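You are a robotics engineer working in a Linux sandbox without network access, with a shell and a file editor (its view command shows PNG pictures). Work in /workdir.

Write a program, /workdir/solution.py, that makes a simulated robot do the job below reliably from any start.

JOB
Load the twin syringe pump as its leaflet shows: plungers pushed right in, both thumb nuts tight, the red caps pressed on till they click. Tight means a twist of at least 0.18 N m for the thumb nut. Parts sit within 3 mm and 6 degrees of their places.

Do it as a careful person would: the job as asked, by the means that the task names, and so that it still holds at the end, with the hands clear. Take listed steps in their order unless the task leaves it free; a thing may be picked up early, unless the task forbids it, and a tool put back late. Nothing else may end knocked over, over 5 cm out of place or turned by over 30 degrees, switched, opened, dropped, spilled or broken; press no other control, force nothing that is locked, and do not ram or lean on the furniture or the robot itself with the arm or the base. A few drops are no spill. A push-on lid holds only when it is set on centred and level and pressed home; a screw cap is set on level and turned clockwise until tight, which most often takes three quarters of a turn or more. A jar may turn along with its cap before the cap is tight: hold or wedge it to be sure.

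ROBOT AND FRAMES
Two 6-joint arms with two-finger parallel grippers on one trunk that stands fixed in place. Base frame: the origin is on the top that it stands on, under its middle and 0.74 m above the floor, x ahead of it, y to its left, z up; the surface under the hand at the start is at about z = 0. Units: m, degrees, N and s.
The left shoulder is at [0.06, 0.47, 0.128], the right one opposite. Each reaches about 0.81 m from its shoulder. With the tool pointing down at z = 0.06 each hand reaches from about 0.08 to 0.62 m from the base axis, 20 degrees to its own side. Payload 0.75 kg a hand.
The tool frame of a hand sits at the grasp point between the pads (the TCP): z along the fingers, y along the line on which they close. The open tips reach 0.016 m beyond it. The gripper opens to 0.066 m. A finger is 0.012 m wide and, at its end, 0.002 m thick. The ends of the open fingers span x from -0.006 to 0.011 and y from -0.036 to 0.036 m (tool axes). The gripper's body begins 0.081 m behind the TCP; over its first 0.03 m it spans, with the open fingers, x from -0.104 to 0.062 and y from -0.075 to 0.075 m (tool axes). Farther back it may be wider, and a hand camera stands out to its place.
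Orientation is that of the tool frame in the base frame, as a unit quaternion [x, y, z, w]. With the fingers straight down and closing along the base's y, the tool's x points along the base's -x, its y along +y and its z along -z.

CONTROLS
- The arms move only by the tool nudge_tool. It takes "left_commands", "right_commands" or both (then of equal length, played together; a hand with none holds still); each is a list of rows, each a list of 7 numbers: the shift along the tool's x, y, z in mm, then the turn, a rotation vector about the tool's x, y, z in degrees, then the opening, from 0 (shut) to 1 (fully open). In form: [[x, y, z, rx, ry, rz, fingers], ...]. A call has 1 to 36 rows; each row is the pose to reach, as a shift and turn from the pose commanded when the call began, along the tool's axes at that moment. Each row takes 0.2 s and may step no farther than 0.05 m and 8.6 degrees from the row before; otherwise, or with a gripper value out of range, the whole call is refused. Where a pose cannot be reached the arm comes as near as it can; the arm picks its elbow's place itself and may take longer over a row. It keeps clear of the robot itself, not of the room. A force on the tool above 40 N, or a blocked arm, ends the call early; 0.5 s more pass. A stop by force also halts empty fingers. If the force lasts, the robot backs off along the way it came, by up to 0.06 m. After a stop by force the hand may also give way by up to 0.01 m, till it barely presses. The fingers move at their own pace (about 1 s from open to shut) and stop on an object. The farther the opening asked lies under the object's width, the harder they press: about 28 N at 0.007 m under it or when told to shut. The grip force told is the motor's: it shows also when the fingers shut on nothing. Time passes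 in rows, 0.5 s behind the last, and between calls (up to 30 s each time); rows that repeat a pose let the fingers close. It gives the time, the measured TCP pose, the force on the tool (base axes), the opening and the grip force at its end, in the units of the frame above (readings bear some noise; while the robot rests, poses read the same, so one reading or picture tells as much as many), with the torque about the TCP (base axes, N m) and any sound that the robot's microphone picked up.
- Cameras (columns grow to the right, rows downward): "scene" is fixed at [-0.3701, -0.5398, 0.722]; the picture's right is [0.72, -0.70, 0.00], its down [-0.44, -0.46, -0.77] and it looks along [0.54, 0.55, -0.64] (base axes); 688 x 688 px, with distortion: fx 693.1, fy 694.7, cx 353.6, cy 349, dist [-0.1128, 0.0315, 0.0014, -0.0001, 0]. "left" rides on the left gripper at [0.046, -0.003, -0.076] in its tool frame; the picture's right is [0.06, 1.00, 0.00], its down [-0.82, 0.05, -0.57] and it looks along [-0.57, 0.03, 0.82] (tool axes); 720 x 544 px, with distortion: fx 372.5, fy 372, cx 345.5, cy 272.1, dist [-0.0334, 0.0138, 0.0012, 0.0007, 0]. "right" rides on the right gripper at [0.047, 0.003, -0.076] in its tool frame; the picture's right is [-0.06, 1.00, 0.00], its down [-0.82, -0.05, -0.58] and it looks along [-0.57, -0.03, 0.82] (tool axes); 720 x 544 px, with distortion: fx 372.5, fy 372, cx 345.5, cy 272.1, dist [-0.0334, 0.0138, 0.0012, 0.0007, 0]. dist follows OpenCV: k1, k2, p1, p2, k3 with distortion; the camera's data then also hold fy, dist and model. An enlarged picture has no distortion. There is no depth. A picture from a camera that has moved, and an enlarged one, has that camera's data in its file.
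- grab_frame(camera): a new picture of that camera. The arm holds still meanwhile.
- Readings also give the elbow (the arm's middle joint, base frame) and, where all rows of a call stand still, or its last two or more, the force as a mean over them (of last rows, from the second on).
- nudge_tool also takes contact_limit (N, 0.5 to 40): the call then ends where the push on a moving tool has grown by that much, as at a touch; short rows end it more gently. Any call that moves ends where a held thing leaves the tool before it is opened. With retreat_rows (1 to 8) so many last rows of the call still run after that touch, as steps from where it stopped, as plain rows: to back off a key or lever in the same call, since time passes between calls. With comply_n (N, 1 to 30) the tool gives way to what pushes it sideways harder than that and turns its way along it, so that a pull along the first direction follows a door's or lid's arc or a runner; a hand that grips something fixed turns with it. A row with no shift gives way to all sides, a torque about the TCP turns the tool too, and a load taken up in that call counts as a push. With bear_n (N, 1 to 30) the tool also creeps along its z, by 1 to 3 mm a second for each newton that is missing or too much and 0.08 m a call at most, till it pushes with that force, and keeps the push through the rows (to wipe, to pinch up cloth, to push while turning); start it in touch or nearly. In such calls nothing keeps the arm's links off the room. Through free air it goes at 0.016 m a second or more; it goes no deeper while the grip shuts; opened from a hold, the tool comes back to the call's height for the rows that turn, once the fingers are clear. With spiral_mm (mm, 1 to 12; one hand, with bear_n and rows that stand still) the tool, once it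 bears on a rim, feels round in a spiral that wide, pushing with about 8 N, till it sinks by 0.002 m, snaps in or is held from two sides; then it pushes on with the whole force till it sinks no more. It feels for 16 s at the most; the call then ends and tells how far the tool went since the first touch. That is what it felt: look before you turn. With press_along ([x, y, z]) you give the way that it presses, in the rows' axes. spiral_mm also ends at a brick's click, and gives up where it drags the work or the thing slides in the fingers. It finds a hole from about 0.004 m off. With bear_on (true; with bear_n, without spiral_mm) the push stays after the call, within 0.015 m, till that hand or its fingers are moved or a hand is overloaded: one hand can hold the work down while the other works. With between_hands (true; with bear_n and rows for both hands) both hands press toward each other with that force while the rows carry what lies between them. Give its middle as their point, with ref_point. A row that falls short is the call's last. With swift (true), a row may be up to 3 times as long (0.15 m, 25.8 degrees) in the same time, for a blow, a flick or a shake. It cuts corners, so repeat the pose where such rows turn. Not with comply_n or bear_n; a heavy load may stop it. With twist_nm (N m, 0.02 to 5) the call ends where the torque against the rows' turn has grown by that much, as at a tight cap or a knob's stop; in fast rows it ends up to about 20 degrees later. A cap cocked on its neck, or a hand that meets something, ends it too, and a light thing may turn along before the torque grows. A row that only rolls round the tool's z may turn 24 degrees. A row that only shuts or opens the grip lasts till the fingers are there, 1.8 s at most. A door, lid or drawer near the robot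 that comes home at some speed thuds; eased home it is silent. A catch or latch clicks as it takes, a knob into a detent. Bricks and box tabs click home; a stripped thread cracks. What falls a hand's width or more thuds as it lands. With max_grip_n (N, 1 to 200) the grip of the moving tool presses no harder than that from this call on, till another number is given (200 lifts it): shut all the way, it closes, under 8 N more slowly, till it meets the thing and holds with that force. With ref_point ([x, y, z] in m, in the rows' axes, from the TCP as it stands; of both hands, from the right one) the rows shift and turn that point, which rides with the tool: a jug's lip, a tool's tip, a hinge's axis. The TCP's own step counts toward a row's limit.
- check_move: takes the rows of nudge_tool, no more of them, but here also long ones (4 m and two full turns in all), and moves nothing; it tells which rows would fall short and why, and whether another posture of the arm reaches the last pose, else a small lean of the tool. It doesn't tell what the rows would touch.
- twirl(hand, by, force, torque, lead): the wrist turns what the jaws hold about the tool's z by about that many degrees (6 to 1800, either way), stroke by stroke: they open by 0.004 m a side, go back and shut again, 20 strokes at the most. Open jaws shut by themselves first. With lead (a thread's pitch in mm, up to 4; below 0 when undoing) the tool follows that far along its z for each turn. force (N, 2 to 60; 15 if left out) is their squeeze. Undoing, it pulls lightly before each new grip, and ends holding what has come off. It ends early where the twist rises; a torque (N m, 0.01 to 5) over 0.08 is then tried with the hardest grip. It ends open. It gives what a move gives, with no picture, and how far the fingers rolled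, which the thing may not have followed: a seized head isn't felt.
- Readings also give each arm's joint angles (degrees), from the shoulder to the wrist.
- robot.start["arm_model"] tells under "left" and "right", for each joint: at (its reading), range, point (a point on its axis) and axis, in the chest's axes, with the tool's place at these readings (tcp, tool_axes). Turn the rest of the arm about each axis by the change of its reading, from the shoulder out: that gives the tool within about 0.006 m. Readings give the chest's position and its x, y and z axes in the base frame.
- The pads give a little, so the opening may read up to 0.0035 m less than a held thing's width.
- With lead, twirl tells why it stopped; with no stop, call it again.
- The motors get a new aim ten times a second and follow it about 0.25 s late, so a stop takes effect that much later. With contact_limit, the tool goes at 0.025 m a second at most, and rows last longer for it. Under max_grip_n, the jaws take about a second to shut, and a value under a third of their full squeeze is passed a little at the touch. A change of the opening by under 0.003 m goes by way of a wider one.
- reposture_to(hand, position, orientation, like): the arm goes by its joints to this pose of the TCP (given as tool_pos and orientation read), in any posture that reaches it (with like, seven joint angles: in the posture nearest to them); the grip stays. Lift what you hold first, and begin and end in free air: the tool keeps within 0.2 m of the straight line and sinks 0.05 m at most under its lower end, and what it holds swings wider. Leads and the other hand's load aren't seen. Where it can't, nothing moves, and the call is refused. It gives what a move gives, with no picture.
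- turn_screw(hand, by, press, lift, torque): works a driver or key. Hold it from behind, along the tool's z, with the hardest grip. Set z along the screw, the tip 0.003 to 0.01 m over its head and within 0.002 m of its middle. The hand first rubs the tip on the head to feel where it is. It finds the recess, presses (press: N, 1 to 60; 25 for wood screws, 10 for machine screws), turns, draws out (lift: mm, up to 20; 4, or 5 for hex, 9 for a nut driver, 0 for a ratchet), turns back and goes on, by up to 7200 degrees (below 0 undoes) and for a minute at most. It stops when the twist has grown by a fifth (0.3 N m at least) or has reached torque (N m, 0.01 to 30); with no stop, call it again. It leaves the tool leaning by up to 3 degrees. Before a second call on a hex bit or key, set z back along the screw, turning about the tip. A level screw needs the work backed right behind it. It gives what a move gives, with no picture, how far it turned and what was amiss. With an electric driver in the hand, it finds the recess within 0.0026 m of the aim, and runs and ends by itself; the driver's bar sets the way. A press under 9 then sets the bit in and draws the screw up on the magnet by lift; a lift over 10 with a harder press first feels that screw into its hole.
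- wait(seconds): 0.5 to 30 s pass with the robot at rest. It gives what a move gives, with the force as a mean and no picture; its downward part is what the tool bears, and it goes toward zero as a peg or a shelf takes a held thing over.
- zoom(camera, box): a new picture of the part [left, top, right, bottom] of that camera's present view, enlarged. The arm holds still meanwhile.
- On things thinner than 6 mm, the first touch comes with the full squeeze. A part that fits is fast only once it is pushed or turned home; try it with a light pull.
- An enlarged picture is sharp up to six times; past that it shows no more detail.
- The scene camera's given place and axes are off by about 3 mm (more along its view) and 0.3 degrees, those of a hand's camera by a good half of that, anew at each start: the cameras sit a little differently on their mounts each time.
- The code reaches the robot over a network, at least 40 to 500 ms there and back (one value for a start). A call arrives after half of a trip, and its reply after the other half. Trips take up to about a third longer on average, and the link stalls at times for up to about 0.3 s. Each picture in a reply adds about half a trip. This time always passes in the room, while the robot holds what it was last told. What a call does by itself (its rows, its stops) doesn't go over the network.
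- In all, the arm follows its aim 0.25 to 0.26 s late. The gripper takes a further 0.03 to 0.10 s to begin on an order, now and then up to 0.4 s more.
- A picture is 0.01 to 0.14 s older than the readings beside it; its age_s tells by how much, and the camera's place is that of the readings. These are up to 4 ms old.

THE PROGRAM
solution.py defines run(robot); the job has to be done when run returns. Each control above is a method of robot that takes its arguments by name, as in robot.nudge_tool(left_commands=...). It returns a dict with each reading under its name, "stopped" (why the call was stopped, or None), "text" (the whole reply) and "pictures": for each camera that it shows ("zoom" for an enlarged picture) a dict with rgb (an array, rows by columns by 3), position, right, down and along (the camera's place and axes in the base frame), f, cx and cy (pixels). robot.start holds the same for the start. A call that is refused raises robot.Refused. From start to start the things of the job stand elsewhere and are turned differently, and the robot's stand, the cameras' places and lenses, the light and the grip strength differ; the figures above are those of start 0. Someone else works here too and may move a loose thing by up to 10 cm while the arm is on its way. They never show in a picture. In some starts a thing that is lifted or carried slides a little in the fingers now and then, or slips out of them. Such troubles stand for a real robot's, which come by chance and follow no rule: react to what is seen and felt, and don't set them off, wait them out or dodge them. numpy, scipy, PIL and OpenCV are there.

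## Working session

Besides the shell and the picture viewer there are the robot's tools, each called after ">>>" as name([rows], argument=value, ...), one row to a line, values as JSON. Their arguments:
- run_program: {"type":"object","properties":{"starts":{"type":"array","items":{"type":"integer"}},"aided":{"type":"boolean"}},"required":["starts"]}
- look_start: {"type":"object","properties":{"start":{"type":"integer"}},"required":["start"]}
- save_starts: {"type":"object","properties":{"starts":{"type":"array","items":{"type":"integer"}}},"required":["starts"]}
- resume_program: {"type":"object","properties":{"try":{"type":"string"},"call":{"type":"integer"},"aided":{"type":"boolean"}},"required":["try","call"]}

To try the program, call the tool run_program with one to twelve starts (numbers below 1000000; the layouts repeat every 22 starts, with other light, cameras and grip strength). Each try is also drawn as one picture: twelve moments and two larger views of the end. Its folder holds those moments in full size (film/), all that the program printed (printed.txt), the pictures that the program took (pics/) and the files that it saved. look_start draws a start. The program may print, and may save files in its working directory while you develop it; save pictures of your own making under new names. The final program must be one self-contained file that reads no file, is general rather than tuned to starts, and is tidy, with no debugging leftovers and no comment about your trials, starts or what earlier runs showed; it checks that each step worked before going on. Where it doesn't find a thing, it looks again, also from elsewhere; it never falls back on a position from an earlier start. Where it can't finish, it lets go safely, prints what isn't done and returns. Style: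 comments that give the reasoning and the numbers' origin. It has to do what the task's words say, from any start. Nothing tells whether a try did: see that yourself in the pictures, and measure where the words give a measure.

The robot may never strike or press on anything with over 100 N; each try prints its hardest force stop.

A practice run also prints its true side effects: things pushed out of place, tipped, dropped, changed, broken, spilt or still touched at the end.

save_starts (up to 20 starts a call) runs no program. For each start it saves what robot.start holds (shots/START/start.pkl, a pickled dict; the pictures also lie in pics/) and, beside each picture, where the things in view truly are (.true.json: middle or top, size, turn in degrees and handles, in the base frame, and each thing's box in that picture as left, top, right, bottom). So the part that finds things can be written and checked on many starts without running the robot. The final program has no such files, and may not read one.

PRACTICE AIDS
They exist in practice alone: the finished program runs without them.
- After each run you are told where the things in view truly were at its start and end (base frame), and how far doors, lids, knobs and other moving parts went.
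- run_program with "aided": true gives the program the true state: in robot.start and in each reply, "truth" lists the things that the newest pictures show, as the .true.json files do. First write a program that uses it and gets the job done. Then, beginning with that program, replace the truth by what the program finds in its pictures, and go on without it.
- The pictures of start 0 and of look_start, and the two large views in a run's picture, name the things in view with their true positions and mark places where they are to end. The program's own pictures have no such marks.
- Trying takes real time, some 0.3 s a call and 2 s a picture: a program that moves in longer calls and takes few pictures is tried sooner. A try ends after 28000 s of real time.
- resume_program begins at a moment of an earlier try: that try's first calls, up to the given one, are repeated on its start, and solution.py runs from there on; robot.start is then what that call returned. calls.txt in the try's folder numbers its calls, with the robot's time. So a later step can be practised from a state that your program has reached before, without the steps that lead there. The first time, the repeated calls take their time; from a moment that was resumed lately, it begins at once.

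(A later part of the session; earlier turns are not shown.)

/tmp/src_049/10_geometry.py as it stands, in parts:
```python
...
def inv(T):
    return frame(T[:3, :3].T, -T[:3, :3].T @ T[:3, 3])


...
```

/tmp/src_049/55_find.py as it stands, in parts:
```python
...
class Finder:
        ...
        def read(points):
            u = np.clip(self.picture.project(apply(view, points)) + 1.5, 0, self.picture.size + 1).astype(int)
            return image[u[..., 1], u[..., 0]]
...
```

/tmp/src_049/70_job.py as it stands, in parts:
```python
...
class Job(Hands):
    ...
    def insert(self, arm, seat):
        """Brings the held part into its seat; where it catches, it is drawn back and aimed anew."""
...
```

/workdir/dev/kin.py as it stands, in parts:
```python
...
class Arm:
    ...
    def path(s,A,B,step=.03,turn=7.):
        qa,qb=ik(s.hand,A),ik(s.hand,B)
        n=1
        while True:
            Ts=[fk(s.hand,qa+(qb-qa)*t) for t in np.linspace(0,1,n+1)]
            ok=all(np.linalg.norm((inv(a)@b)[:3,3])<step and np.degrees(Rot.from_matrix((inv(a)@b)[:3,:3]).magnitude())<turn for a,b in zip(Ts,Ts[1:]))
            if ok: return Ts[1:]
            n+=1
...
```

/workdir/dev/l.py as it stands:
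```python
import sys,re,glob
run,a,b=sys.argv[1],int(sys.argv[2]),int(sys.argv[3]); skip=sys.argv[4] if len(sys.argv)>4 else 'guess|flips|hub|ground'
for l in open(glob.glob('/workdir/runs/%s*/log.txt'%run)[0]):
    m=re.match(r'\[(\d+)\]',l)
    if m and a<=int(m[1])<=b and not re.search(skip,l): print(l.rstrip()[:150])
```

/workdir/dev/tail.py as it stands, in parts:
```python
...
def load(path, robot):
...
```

View /tmp/a.png

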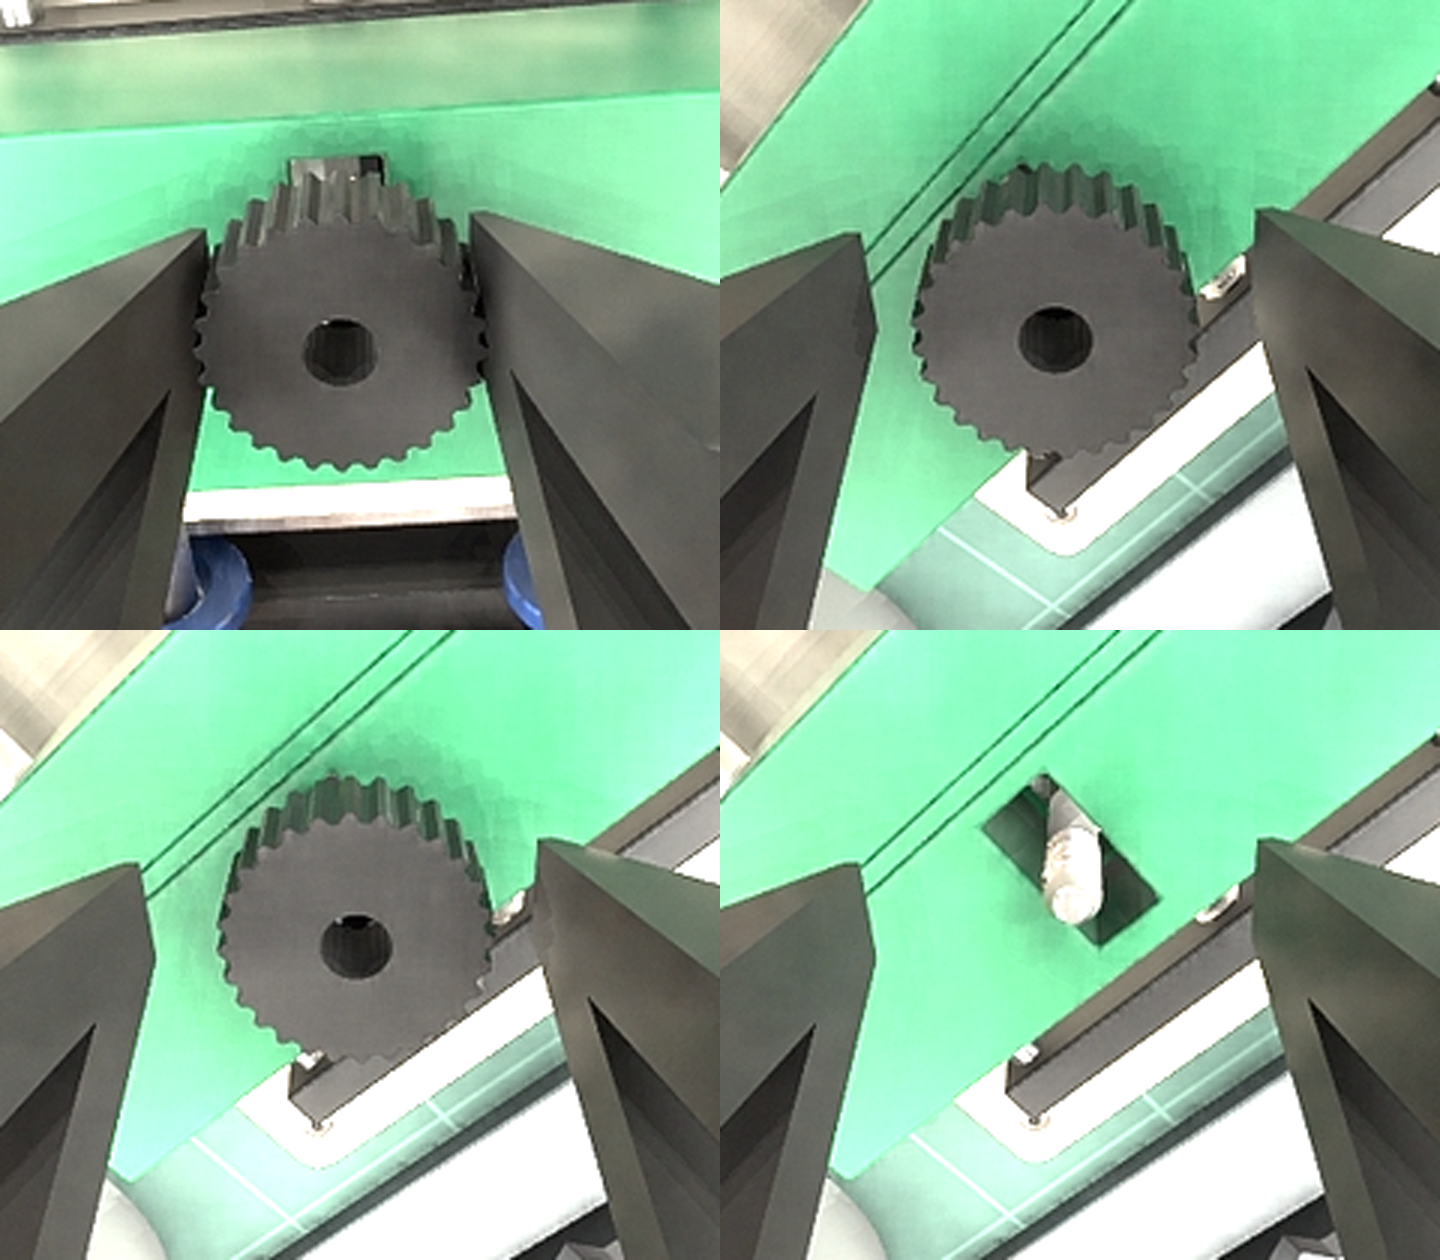

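```bash
cd /workdir; cp /tmp/solution_049.py /workdir/dev/solution_049.py; cat > solution.py <<'E'
def run(robot):
    print(robot.start['text'][:1500])
    r = robot.grab_frame(camera='left')
    print([t for t in r.get('truth', []) if 'nut' in str(t) or 'pump' in str(t)[:60]])
    r = robot.grab_frame(camera='scene')
    print([t for t in r.get('truth', []) if 'nut' in str(t)])
E
```

```text
(no output)
```

>>> resume_program(try="049_start119", call=766, aided=true)

```text
start 119: the program ran to its end; ended at 1369 s after 2 calls; force stops 1, the hardest at 40 N; side effects: sp nut1 is still touched; picture: runs/050_start119/film.png
truly, at the start (base frame, m): syringe pump middle [0.18, 0.12, 0.056], turned -90.0 degrees; syringe barrel middle [0.08, -0.114, 0.029], turned -94.0 degrees; plunger middle [0.185, -0.117, 0.029], turned -86.0 degrees; syringe barrel middle [0.13, -0.114, 0.029], turned -93.0 degrees; plunger middle [0.235, -0.117, 0.029], turned -65.0 degrees; clamp bar middle [-0.017, -0.298, 0.005], turned 170.0 degrees; pusher yoke middle [0.297, -0.217, 0.022], turned -8.0 degrees; tip cap middle [0.08, -0.225, 0.029], turned 0.0 degrees; thumb nut middle [0.185, -0.225, 0.017], turned 90.0 degrees; tip cap middle [0.125, -0.225, 0.029], turned 0.0 degrees; thumb nut middle [0.313, -0.307, 0.007], turned -123.0 degrees; blue collection tube middle [0.311, -0.552, 0.043], turned -90.0 degrees; yellow collection tube middle [0.267, -0.552, 0.043], turned -90.0 degrees; red collection tube middle [0.355, -0.552, 0.043], turned -90.0 degrees; green collection tube middle [0.399, -0.552, 0.043], turned -90.0 degrees; extraction cartridge middle [0.313, -0.599, 0.043], turned -90.0 degrees
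truly, at the end (base frame, m): syringe pump middle [0.18, 0.12, 0.056], turned -90.0 degrees; syringe barrel middle [0.214, 0.164, 0.082], turned -102.0 degrees; plunger middle [0.146, 0.133, 0.081], turned -91.0 degrees; syringe barrel middle [0.146, 0.164, 0.082], turned -95.0 degrees; plunger middle [0.214, 0.133, 0.081], turned -93.0 degrees; clamp bar middle [0.179, 0.132, 0.096], turned -90.0 degrees; pusher yoke middle [0.18, 0.061, 0.083], turned -90.0 degrees; tip cap middle [0.08, -0.225, 0.029], turned 0.0 degrees; thumb nut middle [0.18, 0.132, 0.107], turned 10.0 degrees; thumb nut middle [0.179, 0.057, 0.121], turned 35.0 degrees; parts board middle [0.16, -0.205, 0.013], turned -90.0 degrees; syringe pump leaflet middle [0.466, -0.028, 0.133], turned -82.0 degrees
time_s: 1367.2
left_tool_pos: [0.3218, 0.4645, 0.3413]
left_orientation: [0.048, 0.999, -0.023, 0.01]
left_force: [-0.2, 0.7, -0.2]
left_ft_torque: [0.03, 0.04, 0.01]
left_opening: 0.0536
left_finger_force: 0.0
left_joint angles: [-0.9, -15.3, 0.0, 84.3, 3.0, 110.1, -5.5]
left_elbow: [0.0355, 0.4679, 0.4338]
right_tool_pos: [0.1878, 0.0557, 0.1286]
right_orientation: [0.629, 0.776, 0.007, 0.053]
right_force: [2.6, 9.2, 1.7]
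right_ft_torque: [-0.14, -0.04, 0.07]
right_opening: 0.0241
right_finger_force: 32.6
right_joint angles: [78.5, 43.1, 0.0, 43.0, -5.8, 96.0, 155.9]
right_elbow: [0.1093, -0.2275, 0.306]
right joints allow a turn about the tool's z of: [10.0, -330.0]
chest position: [0.0, -0.0001, 0.128]
chest axes: [[1.0, 0.0, 0.0], [0.0, 1.0, 0.0], [0.0, 0.0, 1.0]]
stops so far: 1, the hardest at 40 N
[{'name': 'syringe pump', 'centre': [0.18, 0.12, 0.056], 'size': [0.25, 0.125, 0.112], 'yaw': -90.0, 'tilt': 0, 'foot_top_z': [0.0, 0.113]}, {'name': 'thumb nut', 'centre': [0.18, 0.132, 0.107], 'size': [0.026, 0.026, 0.014], 'yaw': 10.0, 'tilt': 0, 'foot_top_z': [0.1, 0.114]}, {'name': 'thumb nut', 'centre': [0.179, 0.056, 0.121], 'size': [0.026, 0.026, 0.014], 'yaw': 35.0, 'tilt': 1, 'foot_top_z': [0.113, 0.128]}, {'name': 'syringe pump leaflet', 'centre': [0.466, -0.028, 0.133], 'size': [0.42, 0.193, 0.265], 'yaw': -82.0, 'tilt': 0, 'foot_top_z': [0.0, 0.265]}]
[{'name': 'thumb nut', 'centre': [0.18, 0.132, 0.107], 'size': [0.026, 0.026, 0.014], 'yaw': 10.0, 'tilt': 0, 'foot_top_z': [0.1, 0.114]}, {'name': 'thumb nut', 'centre': [0.179, 0.056, 0.121], 'size': [0.026, 0.026, 0.014], 'yaw': 35.0, 'tilt': 1, 'foot_top_z': [0.113, 0.128]}]
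```

```bash
cd /workdir; cp /tmp/solution_049.py solution.py; ls runs | tail -3
```

```text
049_start120
049_start127
050_start119
```

```bash
cd /workdir; ls runs/048_start83; head -c 1500 runs/048_start83/replies.txt; cat dev/tail.py | head -70; python - <<'E'
import json,numpy as np
def cam(f):
    j=json.load(open(f)); T=np.eye(4); T[:3,:3]=np.array([j['right'],j['down'],j['along']]).T; T[:3,3]=j['position']; return T
M=np.eye(4); M[:3,:3]=np.array([[-0.06,1,0],[-0.82,-0.05,-0.58],[-0.57,-0.03,0.82]]).T; M[:3,3]=[0.047,0.003,-0.076]
for i in (777,779,786,802,808,821,834):
    T=cam(f'runs/049_start119/pics/{i}_zoom.png'.replace('png','json'))@np.linalg.inv(M); print(i,T[:3,3].round(4),T[:3,2].round(3))
E
```

```text
calls.txt
ck
film
film.png
joints.pkl
log.txt
pics
printed.txt
replies.txt
solution.py
v
--- 1 nudge_tool {'max_grip_n': 200}
time_s: 1.0
left_tool_pos: [0.3957, 0.4691, 0.2602]
left_orientation: [0.0, 1.0, 0.002, -0.01]
left_force: [1.8, -0.1, 1.4]
left_mean force: [1.19, 0.41, 0.84]
left_ft_torque: [-0.11, 0.02, -0.06]
left_opening: 0.0661
left_finger_force: 0.1
left_joint angles: [0.2, -3.5, 0.0, 88.0, -0.2, 96.7, 0.2]
left_elbow: [0.1017, 0.4704, 0.4298]
right_tool_pos: [0.3222, -0.5027, 0.2675]
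right_orientation: [0.001, 1.0, 0.0, -0.008]
right_force: [-2.3, 0.1, -0.4]
right_mean force: [-1.33, -0.87, -1.11]
right_ft_torque: [0.03, -0.09, 0.07]
right_opening: 0.0661
right_finger_force: 0.1
right_joint angles: [-7.0, -17.0, 0.0, 100.3, -0.2, 97.6, -7.0]
right_elbow: [0.0342, -0.4654, 0.4321]
left joints allow a turn about the tool's z of: [170.0, -170.0]
chest position: [0.0001, 0.0, 0.128]
chest axes: [[1.0, 0.0, 0.0], [0.0, 1.0, 0.0], [0.0, 0.0, 1.0]]
--- 2 nudge_tool {}
time_s: 3.0
left_tool_pos: [0.3954, 0.4694, 0.3291]
left_orientation: [-0.001, 1.0, 0.002, -0.01]
left_force: [-9.3, 0.7, -6.9]
left_ft_torque: [-0.09, -0.11, -0.01]
left_opening: 0.0661
left_finger_force: 0.0
left_joint angles: [0.2, -0.5, 0.0, 71.0, -0.2, 110.8, 0.2]
left_elbow: [0.1163, 0.4703, 0.4283]
right_tool_pos: [0.3222, -0.5027, 0.2675]
right_orientation: [0.001, 1.0, -0.001, -0.008]
right_force: [-1.8, -0.2, -1.0]
right_ft_torque: [0.0, -0.12, 0.08]
right_opening: 0.0661
right_finger_force: 0.1
right_joint angles: [-7.0, -17.0, 0.0, 100.3, -0.2, 97.6, -7.0]
right_elbow: [0.0342, 
# ======================================================================= DEV TAIL
import sys, os, time, pickle
sys.path.insert(0, '/workdir/dev')
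np.set_printoptions(precision=1, suppress=True, linewidth=170)
DEV = dict(calls=0, pic=0, t0=time.time(), fit=None, quiet=False)
def say(*a):
    with open('log.txt', 'a') as o: print('[%d]' % DEV['calls'], *a, file=o)
def heading(v): return np.degrees(np.arctan2(v[1], v[0]))
World.left=property(lambda s:s.arms[0]); World.right=property(lambda s:s.arms[1])
class Spy:
    def __init__(s, robot): s._r = robot; s.start = robot.start; s.Refused = robot.Refused
    def __getattr__(s, n):
        f = getattr(s._r, n)
        def g(**k):
            r = f(**k); DEV['calls'] += 1; DEV['last'] = r
            with open('replies.txt', 'a') as o: o.write('--- %d %s %s\n%s\n' % (DEV['calls'], n, {a: b for a, b in k.items() if 'commands' not in a}, r['text']))
            if r.get('stopped'): say('STOPPED', n, r['stopped'])
            for l in r['text'].split('\n'):
                if 'sound' in l or 'heard' in l: say('SOUND', l)
            return r
        return g
def draw(fit, gap=3):
    pic = fit.picture; im = pic.rgb.copy(); im[pic.hidden > 0] = im[pic.hidden > 0] // 4 * 3 + np.uint8([20, 0, 20])
    try:
        e = Edges(pic, fit.placed(), list(range(len(fit.things))), gap); u, _ = fit.linearise(e)
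        for p, s in zip(u, e.signed): cv2.circle(im, tuple(np.round(p).astype(int)), 0, (255, 0, 255) if s else (0, 255, 255), 1)
    except Exception as x: pass
    return im
U6 = np.r_[1e3, 1e3, 1e3, 57.3, 57.3, 57.3]
_fit, _match, _picture = World.fit, World.match, World.picture
def fit_(s, *a, **k):
    r = _fit(s, *a, **k); DEV['fit'] = r[0]; DEV['fits'].append((r[0], [t.name for t in a[2]])); return r
def picture_(s, eye, *a, **k):
    p = _picture(s, eye, *a, **k); os.makedirs('v', exist_ok=True)
    DEV['shot'] = DEV['last']['pictures']['zoom']
    return p
def match_(s, picture, eye, things, *a, **k):
    DEV['fits'] = []; t = time.time(); b = {x: inv(eye.pose()) @ x.pose() for x in s.known()}; e0 = eye.pose()
    seen = _match(s, picture, eye, things, *a, **k)
    txt = ' | '.join(' '.join('%s %.2f/%d' % (n[:5], f.support[i], f.count[i]) for i, n in enumerate(names)) for f, names in DEV['fits'])
    say('look', eye.name, txt, 'cam', step_between(e0, eye.pose()) * U6, '%.1fs' % (time.time() - t))
    if DEV['fits']: cv2.imwrite('v/%04d.jpg' % DEV['calls'], draw(DEV['fit'])[..., ::-1], [cv2.IMWRITE_JPEG_QUALITY, 92])
    with open('v/%04d.pkl' % DEV['calls'], 'wb') as o:
        sh = {k: v for k, v in DEV['shot'].items() if k != 'rgb'}
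        pickle.dump(dict(shot=sh, jpg=cv2.imencode('.jpg', picture.rgb[..., ::-1], [cv2.IMWRITE_JPEG_QUALITY, 97, cv2.IMWRITE_JPEG_SAMPLING_FACTOR, cv2.IMWRITE_JPEG_SAMPLING_FACTOR_444])[1], eye=eye.name, cam=eye.pose(), mount=eye.local,
            opening=eye.parent.opening if eye.parent else None, angles=eye.parent.angles if eye.parent else None,
            things=[(x.name, inv(eye.pose()) @ x.pose(), b.get(x), x in seen, x.parent.name if x.parent else None) for x in s.known()]), o)
    return seen
DEV['fits'] = []
World.fit, World.match, World.picture = fit_, match_, picture_
SHAPES = {k: v for k, v in globals().items() if isinstance(v, Shape)}
CLASSES = {k: v for k, v in globals().items() if isinstance(v, type) and v.__module__ == Shape.__module__}
def save(job, tag):
    class P(pickle.Pickler):
        def persistent_id(s, o):
            if isinstance(o, Spy): return 'robot'
            if o is job.setbacks: return 'setbacks'
            if isinstance(o, Shape): return [k for k, v in SHAPES.items() if v is o][0]
            if isinstance(o, type) and CLASSES.get(o.__name__) is o: return 'class ' + o.__name__
    os.makedirs('ck', exist_ok=True)
    w = job.world
    for a in w.arms: a.reply = {k: v for k, v in a.reply.items() if k != 'pictures'}
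    with open('ck/%d.pkl' % DEV['calls'], 'wb') as o: P(o).dump((job, {k: v for k, v in w.robot.start.items()} if not os.path.exists('ck/start') else None))
    if not os.path.exists('ck/start'): open('ck/start', 'w').write(str(DEV['calls']))
    say('CHECKPOINT', tag)
def load(path, robot):
    class U(pickle.Unpickler):
        def persistent_load(s, k): return robot if k == 'robot' else (Trouble, robot.Refused, ValueError) if k == 'setbacks' else CLASSES[k[6:]] if k.startswith('class ') else SHAPES[k]
    d = os.path.dirname(path)
777 [0.1961 0.0556 0.1558] [ 0.102 -0.05  -0.989]
779 [0.1907 0.0545 0.133 ] [ 0.101 -0.069 -0.988]
786 [0.1893 0.0552 0.1269] [ 0.101 -0.067 -0.988]
802 [0.1898 0.055  0.1182] [ 0.105 -0.051 -0.989]
808 [0.1886 0.0528 0.1211] [ 0.094 -0.061 -0.989]
821 [0.1872 0.0539 0.1251] [ 0.084 -0.056 -0.991]
834 [0.1874 0.0536 0.1261] [ 0.086 -0.063 -0.99 ]
```

```bash
cd /workdir; cat > dev/rise.py <<'E'
import sys,glob,re,numpy as np
def calls(d):
    out=[]
    for b in open(d+'/replies.txt').read().split('--- ')[1:]:
        h=b.split('\n')[0]; r={'n':int(h.split()[0]),'h':h}
        for k,v in re.findall(r'^([a-z_ ]+): (\[[-\d., ]*\]|[-\d.]+)$',b,re.M): r[k]=np.array(eval(v))
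        out.append(r)
    return out
def strokes(d):
    C=[c for c in calls(d) if 'left_tool_pos' in c]
    for s in ('left','right'):
        i=0
        while i<len(C)-1:
            c=C[i]
            if 'max_grip' in c['h'] and c[s+'_joint angles'][6]<-140 and c[s+'_finger_force']>10 and abs(c[s+'_opening']-.024)<.003 and c[s+'_tool_pos'][2]>.1:
                j=i+1
                while j<len(C)-1 and 'max_grip' not in C[j]['h']: j+=1
                if j-i>2 and C[j-1][s+'_joint angles'][6]>c[s+'_joint angles'][6]+10: yield s,C[i-1:j+1]
                i=j
            else: i+=1
if __name__=='__main__':
  for d in sorted(sum([glob.glob('runs/%s_*'%r) for r in sys.argv[1:]],[])):
    line=''; last=None
    for s,S in strokes(d):
        if last is None or S[0]['n']-last>40: line+='\n   %s %d r%.2f:'%(s[0],S[0]['n'],np.hypot(*(S[0][s+'_tool_pos'][:2]-[.06,.47 if s=='left' else -.47])))
        last=S[-1]['n']
        z=[c[s+'_tool_pos'][2]*1e3 for c in S]
        line+=' %+.1f'%(z[-2]-z[1])
    print(d,line)
E
python dev/rise.py 048 044
```

```text
runs/044_start47 
   r 610 r0.53: +0.9 -0.6 -1.1 -0.8 -0.4 -0.4 -0.5 -0.6 +0.2
runs/044_start53 
   r 552 r0.54: -0.8 -0.5 -0.5 -0.7 -0.5 -0.7 -0.5 +0.2
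runs/044_start66 
   r 624 r0.55: -0.7 -0.9 -0.5 -0.5 -1.1 -0.8 -0.9 +0.0
runs/044_start67 
   r 570 r0.54: -1.0 -0.7 -1.0 -0.8 -0.4 -0.6 -0.3 +0.1
runs/044_start70 
   r 612 r0.53: -0.8 -0.3 -0.7 -0.7 -0.7 -0.5 -0.9 -0.3
runs/044_start71 
runs/044_start72 
   r 581 r0.53: -0.6 -0.7 -1.0 -1.2 -0.8 -0.6 -1.0 -0.4
runs/044_start76 
   r 581 r0.54: +1.3 -0.7 -0.5 -1.2 -0.8 -1.0 -0.9 -0.6 -0.1
runs/048_start100 
   r 606 r0.48: +3.2 -1.0 -0.6 -0.9 -0.5 -0.7 -0.7 -0.4 -0.1
runs/048_start101 
   r 648 r0.53: -0.6 -0.6 -0.5 -0.5 -0.8 -0.7 -1.0 +0.0
runs/048_start102 
   r 691 r0.54: -0.8 -0.5 -0.5 -0.9 -0.7 -0.5 -1.2 +0.1
runs/048_start103 
runs/048_start104 
   r 600 r0.53: -1.0 -0.8 -0.9 -0.9 -0.7 -1.0 -0.7 +0.0
runs/048_start105 
runs/048_start106 
   r 582 r0.53: -0.9 -0.8 -0.5 -0.6 -0.9 -0.9 -0.8 +0.0
runs/048_start107 
   r 583 r0.54: +1.9 -0.8 -0.6 -0.7 -0.7 -0.5 -0.5 -0.7 -0.3
runs/048_start108 
runs/048_start109 
   r 564 r0.53: -0.7 -0.5 -0.4 -1.1 -0.8 -0.8 -0.8 +0.0
runs/048_start83 
   r 623 r0.54: -0.8 -0.6 -0.9 -1.0 -1.1 -0.6 -0.7 +0.0
runs/048_start99 
   r 589 r0.54: -0.7 -0.8 -0.7 -0.7 -1.0 -1.2 -0.7 +0.0
```

```bash
cd /workdir; python - <<'E'
import sys; sys.path.insert(0,'dev')
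from rise import *
np.set_printoptions(linewidth=200,suppress=True)
C=calls('runs/048_start100')
for c in C:
    if 585<=c['n']<=630 and 'right_tool_pos' in c: print(c['n'],c['h'][-8:],c['right_tool_pos'],c['right_joint angles'],c['right_force'],c['right_opening'])
print()
for c in C:
    if 'left_tool_pos' in c and c['n']<420 and abs(c['left_joint angles'][6])>140: print(c['n'],c['h'][-8:],c['left_tool_pos'],c['left_joint angles'],c['left_force'],c['left_opening'],c['left_finger_force'])
E
python dev/l.py 048_start100 580 625 | cut -c1-200
```

```text
586 _tool {} [0.1317 0.0002 0.1297] [81.5 26.1  0.  71.9 -0.5 84.   2.8] [1.3 1.8 4.1] 0.024
587 _tool {} [0.1312 0.0001 0.1259] [81.6 26.3  0.  72.4 -0.4 83.4  2.9] [1.  2.4 6.3] 0.024
588 _tool {} [0.1312 0.0001 0.1259] [81.6 26.3  0.  72.4 -0.5 83.3  2.9] [0.9 5.7 9.7] 0.024
589 _tool {} [0.1312 0.0001 0.1259] [81.6 26.2  0.  72.5 -0.5 83.2  2.9] [ 2.1  8.3 11.3] 0.024
590 _tool {} [0.1312 0.0001 0.1259] [81.6 26.2  0.  72.6 -0.5 83.2  2.9] [ 0.5  2.8 11.4] 0.024
591 _tool {} [0.1312 0.0001 0.1258] [81.6 26.2  0.  72.6 -0.5 83.1  2.9] [ 1.1  4.7 13. ] 0.024
592 _tool {} [0.1311 0.0001 0.1258] [81.6 26.1  0.  72.8 -0.5 82.9  2.9] [ 0.5  4.1 14.8] 0.024
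593 _tool {} [0.1311 0.0001 0.1258] [81.6 26.   0.  72.9 -0.5 82.8  2.9] [ 1.   2.9 15.4] 0.024
594 _tool {} [0.1311 0.0001 0.1258] [81.6 26.   0.  72.9 -0.5 82.7  2.9] [-0.2 -2.5 13.7] 0.0239
595 _tool {} [0.1311 0.0001 0.1258] [81.6 25.9  0.  73.  -0.5 82.7  2.9] [-0.2  0.9 17. ] 0.0239
596 _tool {} [0.1311 0.0001 0.1258] [81.6 25.9  0.  73.  -0.5 82.6  2.9] [ 0.2  1.  17.9] 0.0239
597 _tool {} [0.1311 0.0001 0.1258] [81.6 26.   0.  72.8 -0.5 82.8  2.9] [-0.5 -6.  -1. ] 0.0239
599 n': 200} [0.1312 0.0011 0.1258] [81.6 26.   0.  72.9 -0.5 82.7  2.9] [0.1 1.2 0.4] 0.0356
600 _tool {} [0.1318 0.0006 0.1257] [  81.6   26.     0.    72.9   -0.7   82.6 -157.6] [-0.1  0.6 -0.2] 0.0356
601 _tool {} [0.1313 0.0003 0.1258] [  81.6   26.     0.    72.8   -0.5   82.8 -155.6] [-0.7 -3.4 -0.9] 0.0356
602 _tool {} [0.1315 0.001  0.1258] [  81.6   26.     0.    72.9   -0.6   82.6 -152.4] [ 0.4 -0.1 -0.5] 0.0356
603 _tool {} [0.1316 0.0008 0.1258] [  81.6   26.     0.    72.9   -0.6   82.6 -149.3] [0.4 2.2 0. ] 0.0356
605 _tool {} [0.1302 0.0011 0.1262] [  81.5   25.7    0.    73.3   -0.1   82.1 -149.5] [ 0.7 15.7  0.9] 0.0356
606 _tool {} [0.1301 0.0003 0.1268] [  81.5   25.6    0.    73.4    0.1   82.3 -149.7] [ 1.3  9.4 -2.3] 0.0356
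607 n': 200} [ 0.1295 -0.0006  0.1268] [  81.4   25.5    0.    73.4    0.4   82.5 -149.9] [-0.7  5.1  0.7] 0.024
608 _tool {} [0.1296 0.0001 0.1273] [  81.4   25.5    0.    73.4    0.5   82.3 -145.4] [ 1.1 14.2  1.1] 0.024
609 _tool {} [0.1323 0.0041 0.1297] [81.2 25.4  0.  73.1  0.2 81.4 10.3] [ 1.8 12.1 -2.9] 0.024
610 _tool {} [ 0.1328 -0.0005  0.13  ] [ 81.   25.4   0.   73.    0.5  82.8 155.8] [2.3 7.  1. ] 0.024
611 n': 200} [ 0.1328 -0.0007  0.1302] [ 81.   25.3   0.   73.    0.5  82.8 156.4] [ 0.3 -1.5 -2. ] 0.036
612 _tool {} [ 0.1326 -0.0013  0.1305] [81.  25.3  0.  73.   0.5 83.1  0.1] [ 0.  -3.4 -2.7] 0.036
613 _tool {} [ 0.1328 -0.0013  0.13  ] [  81.    25.3    0.    73.2    0.4   82.8 -157.2] [-0.5 -2.6 -3.2] 0.036
614 _tool {} [ 0.1328 -0.0014  0.1302] [  81.    25.3    0.    73.2    0.4   82.8 -155.2] [ 0.3 -0.3 -1.1] 0.036
616 _tool {} [0.1285 0.0027 0.1243] [  81.7   25.9    0.    73.3    0.    81.7 -154.8] [1.6 0.7 2.8] 0.036
617 _tool {} [0.1276 0.0006 0.1207] [  81.8   26.     0.    73.8    0.    81.7 -154.7] [ 2.2 15.4  0.8] 0.036
618 _tool {} [ 0.1302 -0.0012  0.1266] [  81.4   25.5    0.    73.6    0.2   82.3 -154.8] [-0.2  2.4 -5.1] 0.036
619 _tool {} [0.1295 0.0005 0.1302] [  81.3   25.3    0.    73.1    0.5   82.4 -154.9] [-0.1 -2.2 -3.8] 0.036
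620 _tool {} [0.13   0.001  0.1296] [  81.3   25.2    0.    73.3    0.4   82.1 -154.9] [-0.1  4.6  2.3] 0.036
621 _tool {} [ 0.1302 -0.0001  0.1289] [  81.3   25.3    0.    73.5    0.4   82.2 -155. ] [-0.7  2.6  3.2] 0.036
622 n': 200} [ 0.1302 -0.0002  0.1287] [  81.3   25.3    0.    73.5    0.5   82.2 -155. ] [0.7 4.3 4.2] 0.0244
623 _tool {} [ 0.13   -0.0001  0.1287] [  81.3   25.3    0.    73.5    0.5   82.1 -150.4] [-0.5 -3.1  0.6] 0.0244
624 _tool {} [0.1326 0.0041 0.1283] [81.3 25.5  0.  73.2  0.  81.3  5.8] [ 1.1  8.  -1.4] 0.0244
625 _tool {} [ 0.1322 -0.0005  0.1277] [ 81.1  25.5   0.   73.2   0.3  82.6 155.6] [0.8 3.1 4.5] 0.0244
626 n': 200} [ 0.132  -0.0011  0.1278] [ 81.1  25.5   0.   73.2   0.4  82.7 156.2] [ 0.7 -0.6  1.3] 0.0364
627 _tool {} [ 0.1316 -0.0016  0.1273] [81.1 25.6  0.  73.3  0.4 82.8 -0.3] [-1.1 -3.9  0.1] 0.0364
628 _tool {} [ 0.1321 -0.0011  0.127 ] [  81.1   25.6    0.    73.3    0.3   82.6 -157.1] [0.4 3.9 3. ] 0.0364
629 _tool {} [ 0.1326 -0.0013  0.1268] [  81.1   25.6    0.    73.4    0.2   82.5 -154.9] [0.8 4.8 1.7] 0.0364

305 _tool {} [0.1344 0.0842 0.1241] [ 79.3   9.9   0.   97.4  -0.5  73.7 157.3] [ 1.6 -3.6  0. ] 0.0367 0.0
306 _tool {} [0.1346 0.0853 0.1243] [ 79.3   9.9   0.   97.4  -0.6  74.  155.9] [-0.7  3.6 -1.7] 0.0367 0.1
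307 _tool {} [0.134  0.0843 0.1242] [ 79.3   9.9   0.   97.4  -0.4  73.7 152.3] [ 0.1 -0.8 -2.2] 0.0367 0.1
308 _tool {} [0.1341 0.085  0.1242] [ 79.3   9.9   0.   97.4  -0.5  74.  149.6] [-0.4  1.6 -1.8] 0.0367 0.0
310 _tool {} [0.1342 0.086  0.1245] [ 79.3   9.9   0.   97.4  -0.6  74.3 149.4] [ 1.2 -4.7 -1.1] 0.0367 0.0
311 n': 200} [0.1334 0.0864 0.1246] [ 79.4   9.9   0.   97.4  -0.4  74.5 149.3] [-0.9 -0.1 -0.1] 0.0243 33.4
312 _tool {} [0.1335 0.0862 0.1246] [ 79.3   9.9   0.   97.4  -0.3  74.5 144.5] [ 0.6 -3.3  0.8] 0.0243 33.3
314 _tool {} [0.1337 0.0864 0.1241] [  79.3   10.     0.    97.4   -0.4   74.5 -156. ] [-0.7 -3.9  0.4] 0.0243 33.1
315 n': 200} [0.1337 0.0874 0.1241] [  79.3    9.9    0.    97.4   -0.5   74.7 -156.2] [-1.2  2.  -2.5] 0.0364 0.2
317 _tool {} [0.134  0.0862 0.1245] [ 79.3   9.9   0.   97.4  -0.4  74.4 156.9] [ 1.5 -3.3 -0.7] 0.0364 0.0
318 _tool {} [0.1341 0.0867 0.1246] [ 79.3   9.9   0.   97.4  -0.4  74.6 154.8] [-1.   0.2 -1.5] 0.0364 0.0
320 n': 200} [0.1336 0.0869 0.1247] [ 79.3   9.9   0.   97.3  -0.4  74.7 154.7] [-1.3  4.   0.6] 0.0241 33.1
321 _tool {} [0.1336 0.0869 0.1247] [ 79.3   9.9   0.   97.3  -0.4  74.7 150. ] [-1.1  2.3 -0.8] 0.0241 33.5
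323 _tool {} [0.1335 0.087  0.124 ] [  79.3   10.     0.    97.4   -0.3   74.6 -155.8] [ 0.8 -0.9  0.1] 0.0241 33.4
324 n': 200} [0.1338 0.0872 0.124 ] [  79.3   10.     0.    97.4   -0.4   74.6 -156.3] [-0.3  1.9 -2.4] 0.0362 0.0
326 _tool {} [0.1337 0.0866 0.1244] [ 79.3   9.9   0.   97.3  -0.4  74.5 157.1] [ 0.6  0.8 -1.4] 0.0362 0.1
327 _tool {} [0.1334 0.0865 0.1245] [ 79.3   9.9   0.   97.3  -0.3  74.5 154.8] [-1.6 -0.1 -1.3] 0.0362 0.1
329 n': 200} [0.1337 0.0871 0.1245] [ 79.3   9.9   0.   97.3  -0.3  74.8 154.7] [-0.5  3.4  0.4] 0.0241 33.0
330 _tool {} [0.1337 0.0871 0.1245] [ 79.3   9.9   0.   97.3  -0.3  74.8 150.4] [-0.2 -6.6  2.4] 0.0241 33.3
332 _tool {} [0.1333 0.0869 0.1242] [  79.4   10.     0.    97.4   -0.4   74.6 -155.8] [-0.7 -1.7 -0.3] 0.0237 33.0
333 n': 200} [0.1335 0.086  0.1241] [  79.3   10.     0.    97.4   -0.4   74.3 -156.5] [ 1.4 -5.   0.1] 0.0355 0.1
335 _tool {} [0.1334 0.0862 0.1245] [ 79.3   9.9   0.   97.4  -0.3  74.4 157.5] [ 0.4 -4.2  1.5] 0.0355 0.0
336 _tool {} [0.1339 0.0864 0.1244] [ 79.3   9.9   0.   97.4  -0.4  74.4 155.7] [-0.1 -1.3 -0.8] 0.0355 0.1
338 n': 200} [0.1335 0.0866 0.1243] [ 79.4   9.9   0.   97.4  -0.5  74.5 155.6] [-0.4  0.1 -1. ] 0.0244 33.2
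339 _tool {} [0.1336 0.0865 0.1243] [ 79.4   9.9   0.   97.4  -0.4  74.5 150.6] [-0.6 -0.7 -0.1] 0.0244 32.9
341 _tool {} [0.1334 0.0865 0.1239] [  79.4   10.     0.    97.4   -0.4   74.5 -156.1] [-0.4 -4.1 -0.9] 0.0244 32.9
342 n': 200} [0.133  0.0864 0.1239] [  79.4   10.     0.    97.4   -0.3   74.5 -156.6] [-1.8  0.1 -2.2] 0.0365 0.0
344 _tool {} [0.1335 0.0868 0.1242] [ 79.3   9.9   0.   97.4  -0.4  74.6 157.4] [ 0.3 -0.2 -1.7] 0.0365 0.1
345 _tool {} [0.1333 0.0867 0.1243] [ 79.3   9.9   0.   97.4  -0.3  74.6 155.2] [ 0.  -0.1 -1. ] 0.0365 0.2
347 n': 200} [0.1336 0.0868 0.1244] [ 79.4   9.9   0.   97.4  -0.5  74.6 155.2] [ 0.5 -1.6  0.9] 0.0237 33.3
348 _tool {} [0.1336 0.0868 0.1244] [ 79.3   9.9   0.   97.4  -0.4  74.6 150.3] [-0.1  0.9  0.3] 0.0237 32.5
350 _tool {} [0.1333 0.0867 0.1239] [  79.4   10.     0.    97.4   -0.4   74.6 -155.9] [-0.6 -1.5 -0.9] 0.0236 33.1
351 n': 200} [0.1336 0.0868 0.1239] [  79.4   10.     0.    97.4   -0.5   74.6 -156.6] [-0.6  1.7 -2.1] 0.0358 0.2
353 _tool {} [0.1337 0.0865 0.1242] [ 79.3  10.    0.   97.4  -0.4  74.5 157.1] [ 0.3 -2.4 -0.1] 0.0358 0.0
354 _tool {} [0.134  0.0875 0.1243] [ 79.3  10.    0.   97.4  -0.5  74.8 155.3] [-1.5  5.7 -1.9] 0.0358 0.0
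356 _tool {} [0.1337 0.0868 0.1208] [ 79.1   9.5   0.   98.6  -0.1  72.8 154.8] [  1.1 -11.1   0.1] 0.0358 0.1
357 _tool {} [0.1339 0.0864 0.1207] [ 79.1   9.5   0.   98.7  -0.1  72.5 154.9] [ 1.5 -6.1 -0.8] 0.0358 0.0
358 n': 200} [0.1334 0.0859 0.1207] [ 79.2   9.5   0.   98.7   0.   72.4 155. ] [ 1.3 -4.9 -0.2] 0.0243 33.0
359 _tool {} [0.1333 0.0859 0.1207] [ 79.2   9.5   0.   98.7   0.1  72.4 150.6] [ 1.3 -5.8  0.2] 0.0243 32.9
379 _tool {} [0.134  0.0864 0.1202] [  79.     9.4    0.    99.     0.1   72.1 -149.6] [-0.1 -3.9 -0.1] 0.0243 33.9
380 _tool {} [0.134  0.0863 0.1202] [  79.     9.4    0.    99.     0.2   72.1 -156.2] [-0.3 -3.6 -0.4] 0.0243 32.9
381 n': 200} [0.1342 0.0873 0.12  ] [  79.     9.4    0.    99.     0.1   72.4 -156.3] [ 1.1 -4.3 -1.1] 0.0363 0.0
383 _tool {} [0.1338 0.0869 0.1204] [ 79.    9.3   0.   98.9   0.3  72.3 156.9] [ 0.9 -1.2 -1.7] 0.0363 0.0
384 _tool {} [0.1347 0.0874 0.1205] [ 79.    9.3   0.   98.9   0.   72.4 155.3] [-0.8  2.  -2. ] 0.0363 0.0
386 n': 200} [0.1336 0.0866 0.121 ] [ 79.    9.3   0.   98.9   0.2  72.3 154.9] [-0.1 -4.5 -0.7] 0.0241 33.0
387 _tool {} [0.1336 0.0866 0.121 ] [ 79.1   9.3   0.   98.9   0.2  72.3 150.7] [ 0.6 -2.2 -0.4] 0.0241 33.2
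407 _tool {} [0.1339 0.0865 0.1202] [  79.     9.3    0.    99.1    0.2   72.1 -147.1] [-1.9  4.7 -0.5] 0.0241 33.4
408 _tool {} [0.1339 0.0865 0.1202] [  79.     9.3    0.    99.1    0.2   72.1 -155.9] [-0.2 -2.  -0.2] 0.0241 33.1
409 n': 200} [0.1336 0.0874 0.1203] [  79.     9.3    0.    99.     0.1   72.4 -156.9] [-0.7  1.1 -2. ] 0.0363 0.1
411 _tool {} [0.1342 0.087  0.1207] [ 79.    9.3   0.   99.    0.1  72.3 157.4] [ 0.9 -2.8 -0.4] 0.0363 0.0
412 _tool {} [0.1337 0.0873 0.1208] [ 79.    9.3   0.   99.    0.2  72.4 155.4] [-0.6  3.8 -2.3] 0.0363 0.1
414 n': 200} [0.1335 0.0869 0.1211] [ 79.    9.2   0.   99.    0.3  72.3 154.9] [ 0.1 -4.   1. ] 0.0233 32.8
415 _tool {} [0.1335 0.0869 0.1211] [ 79.    9.2   0.   99.    0.2  72.3 151.1] [ 0.3 -2.2 -0.4] 0.0233 32.5
[580] look right pump 0.88/194 board 0.00/0 thumb 0.76/33 | pump 0.88/194 thumb 0.76/32 cam [-0.1  0.2 -0.3  0.   0.1  0. ] 0.1s
[580] align [-1.4 -1.1 -0.1] [-0.3 -0.5  0.3]
[585] look right pump 0.88/203 board 0.53/2 thumb 0.81/37 | pump 0.89/202 thumb 0.81/37 cam [-0.1  0.2  0.2 -0.  -0.  -0. ] 0.1s
[585] align [0.3 0.5 0.5] [0.1 1.1 0.4]
[586]    push left 4.8 borne 0.2 [1.2 0.5 0. ] [ 0.3 -0.2 -0. ] F [1.3 1.8 4.1]
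[587]    push left 1.0 borne -0.5 [0.6 0.4 0. ] [ 0.2 -0.1 -0. ] F [1.  2.4 6.3]
[588]    push left 1.0 borne 0.8 [0.7 0.4 0. ] [ 0.3 -0.2 -0. ] F [0.9 5.7 9.7]
[589]    push left 1.0 borne 2.2 [0.7 0.4 0. ] [ 0.3 -0.2 -0. ] F [ 2.1  8.3 11.3]
[590]    push left 1.0 borne 3.3 [0.7 0.4 0. ] [ 0.3 -0.3 -0. ] F [ 0.5  2.8 11.4]
[591]    push left 0.9 borne 4.7 [0.7 0.4 0. ] [ 0.3 -0.3 -0. ] F [ 1.1  4.7 13. ]
[592]    push left 0.9 borne 5.7 [0.6 0.5 0. ] [ 0.3 -0.5 -0.2] F [ 0.5  4.1 14.8]
[593]    push left 0.9 borne 7.0 [0.6 0.5 0. ] [ 0.3 -0.6 -0.2] F [ 1.   2.9 15.4]
[594]    push left 0.9 borne 8.2 [0.6 0.5 0. ] [ 0.2 -0.6 -0.1] F [-0.2 -2.5 13.7]
[595]    push left 0.9 borne 9.5 [0.6 0.5 0. ] [ 0.2 -0.6 -0.1] F [-0.2  0.9 17. ]
[596]    push left 0.9 borne 10.6 [0.6 0.5 0. ] [ 0.2 -0.6 -0.1] F [ 0.2  1.  17.9]
[598] look right pump 0.87/207 board 0.00/0 thumb 0.85/40 | pump 0.87/207 thumb 0.85/40 cam [-0.  -0.2 -0.1  0.   0.   0. ] 0.2s
[598]   == pushed short -0.2 aside 0.2
[604] look right pump 0.76/121 board 0.83/130 thumb 0.83/54 cam [-0.2 -1.6 -1.4  0.4 -0.1  0. ] 0.1s
[604] stroke 0.5112876010442474 0.7282731067519711
[610] 0.0768334590864368 [0.0, 0.0, 0.03, -0.01, 0.01]
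[615] look right pump 0.79/121 board 0.84/145 thumb 0.82/47 cam [ 0.  -0.4 -0.1  0.  -0.1 -0. ] 0.1s
[615] stroke 0.6972930231581359 0.6860374382369767
[625] 0.06825312930676432 [0.0, 0.0, 0.08, 0.06, 0.05]
```

```bash
cd /workdir; sed -i "s/c\[s+'_joint angles'\]\[6\]<-140/g*c[s+'_joint angles'][6]<-140/; s/C\[j-1\]\[s+'_joint angles'\]\[6\]>c\[s+'_joint angles'\]\[6\]+10/g*C[j-1][s+'_joint angles'][6]>g*c[s+'_joint angles'][6]+10/; s/^        i=0$/        i=0; g=1 if s=='right' else -1/; s/S\[0\]\['n'\]-last>40/abs(S[0]['n']-last)>40/" dev/rise.py; python dev/rise.py 048 044 042 041 040 | cut -c1-110 | grep -E "^runs| \+[1-9]|: \+" | tr '\n' ' ' | sed 's/runs\//\n/g' | grep ':'; python dev/rise.py 048 044 042 041 040 | grep -c ':'; cat dev/x1.py dev/x3.py build.sh
```

```text
041_start24     r 576 r0.54: +3.7 -1.0 -0.6 -0.9 -0.5 -1.0 -0.6 -0.3 -0.1 +0.0 
042_start50     r 519 r0.53: +2.8 -0.6 -0.4 -0.7 -0.5 -0.3 -0.8 -0.8 +0.0 
044_start47     r 610 r0.53: +0.9 -0.6 -1.1 -0.8 -0.4 -0.4 -0.5 -0.6 +0.2 
044_start76     r 581 r0.54: +1.3 -0.7 -0.5 -1.2 -0.8 -1.0 -0.9 -0.6 -0.1 
048_start100     r 606 r0.48: +3.2 -1.0 -0.6 -0.9 -0.5 -0.7 -0.7 -0.4 -0.1 
048_start104     l 267 r0.36: +1.4 -0.7 -0.7 -0.7 -0.7 -0.8 -0.5 -0.8 -0.3 
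048_start106     l 258 r0.36: +1.1 -0.5 -0.6 -0.5 -0.4 -0.5 -0.6 -0.7 +0.0 
048_start107     r 583 r0.54: +1.9 -0.8 -0.6 -0.7 -0.7 -0.5 -0.5 -0.7 -0.3 
048_start108     l 243 r0.26: +2.2 -0.4 -0.4 -0.6 -1.1 -0.9 -0.6 -0.3 +0.0    l 676 r0.33: +0.0 -0.3 -0.4 -0.3 -0.3 -1.0 -0.6 -0.2 
69
def status(job,thing,tag=''):
    T=inv(job.world.pump.pose())@thing.pose(); say('  ==',tag,thing.name,T[:3,3]*1e3,'y',T[:3,1]*57.3,'z',T[:3,2]*57.3)
def S(*p): return shift(np.array(p)*MM)
def begin(robot):
    job=Job(Spy(robot)); job.survey(); return job
def snap(job,eye,points,closest):
    job.world.match(job.world.picture(eye,points,closest),eye,[])
_run=run; _step=Job.step
CAP_TROUBLES=18
def step_(s):
    if sum(s.troubles.values())>=CAP_TROUBLES: raise Trouble('dev cap')
    (save if s.surveyed else lambda *a:0)(s,'seat %d %s'%(len(s.done),SEATS[len(s.done)].shape.name)); _step(s)
Job.step=step_
def run(robot):
    try: _run(Spy(robot))
    except Exception:
        import traceback; say('CRASH',traceback.format_exc()); raise
    say('END')
_survey=Job.survey
def survey_(s):
    _survey(s); s.surveyed=True; save(s,'seat 0 barrel')
Job.survey=survey_
#!/bin/bash
# ./build.sh            -> final solution.py (say lines stripped);  ./build.sh x.py -> dev build with tail + experiment
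cd /workdir
python - "$@" <<'PY'
import sys,glob,re
parts=[open(f).read().strip('\n') for f in sorted(glob.glob('src/[0-9]*.py'))]
if len(sys.argv)>1: parts+=[open('dev/tail.py').read()]+[open(f).read() for f in sys.argv[1:]]
s='\n\n\n'.join(parts)+'\n'
if len(sys.argv)==1:
    s=''.join(l for l in s.splitlines(True) if not re.match(r'\s*(if [^:]*: )?say\(',l))
    assert 'say(' not in s
compile(s,'solution.py','exec'); open('solution.py','w').write(s)
PY
```

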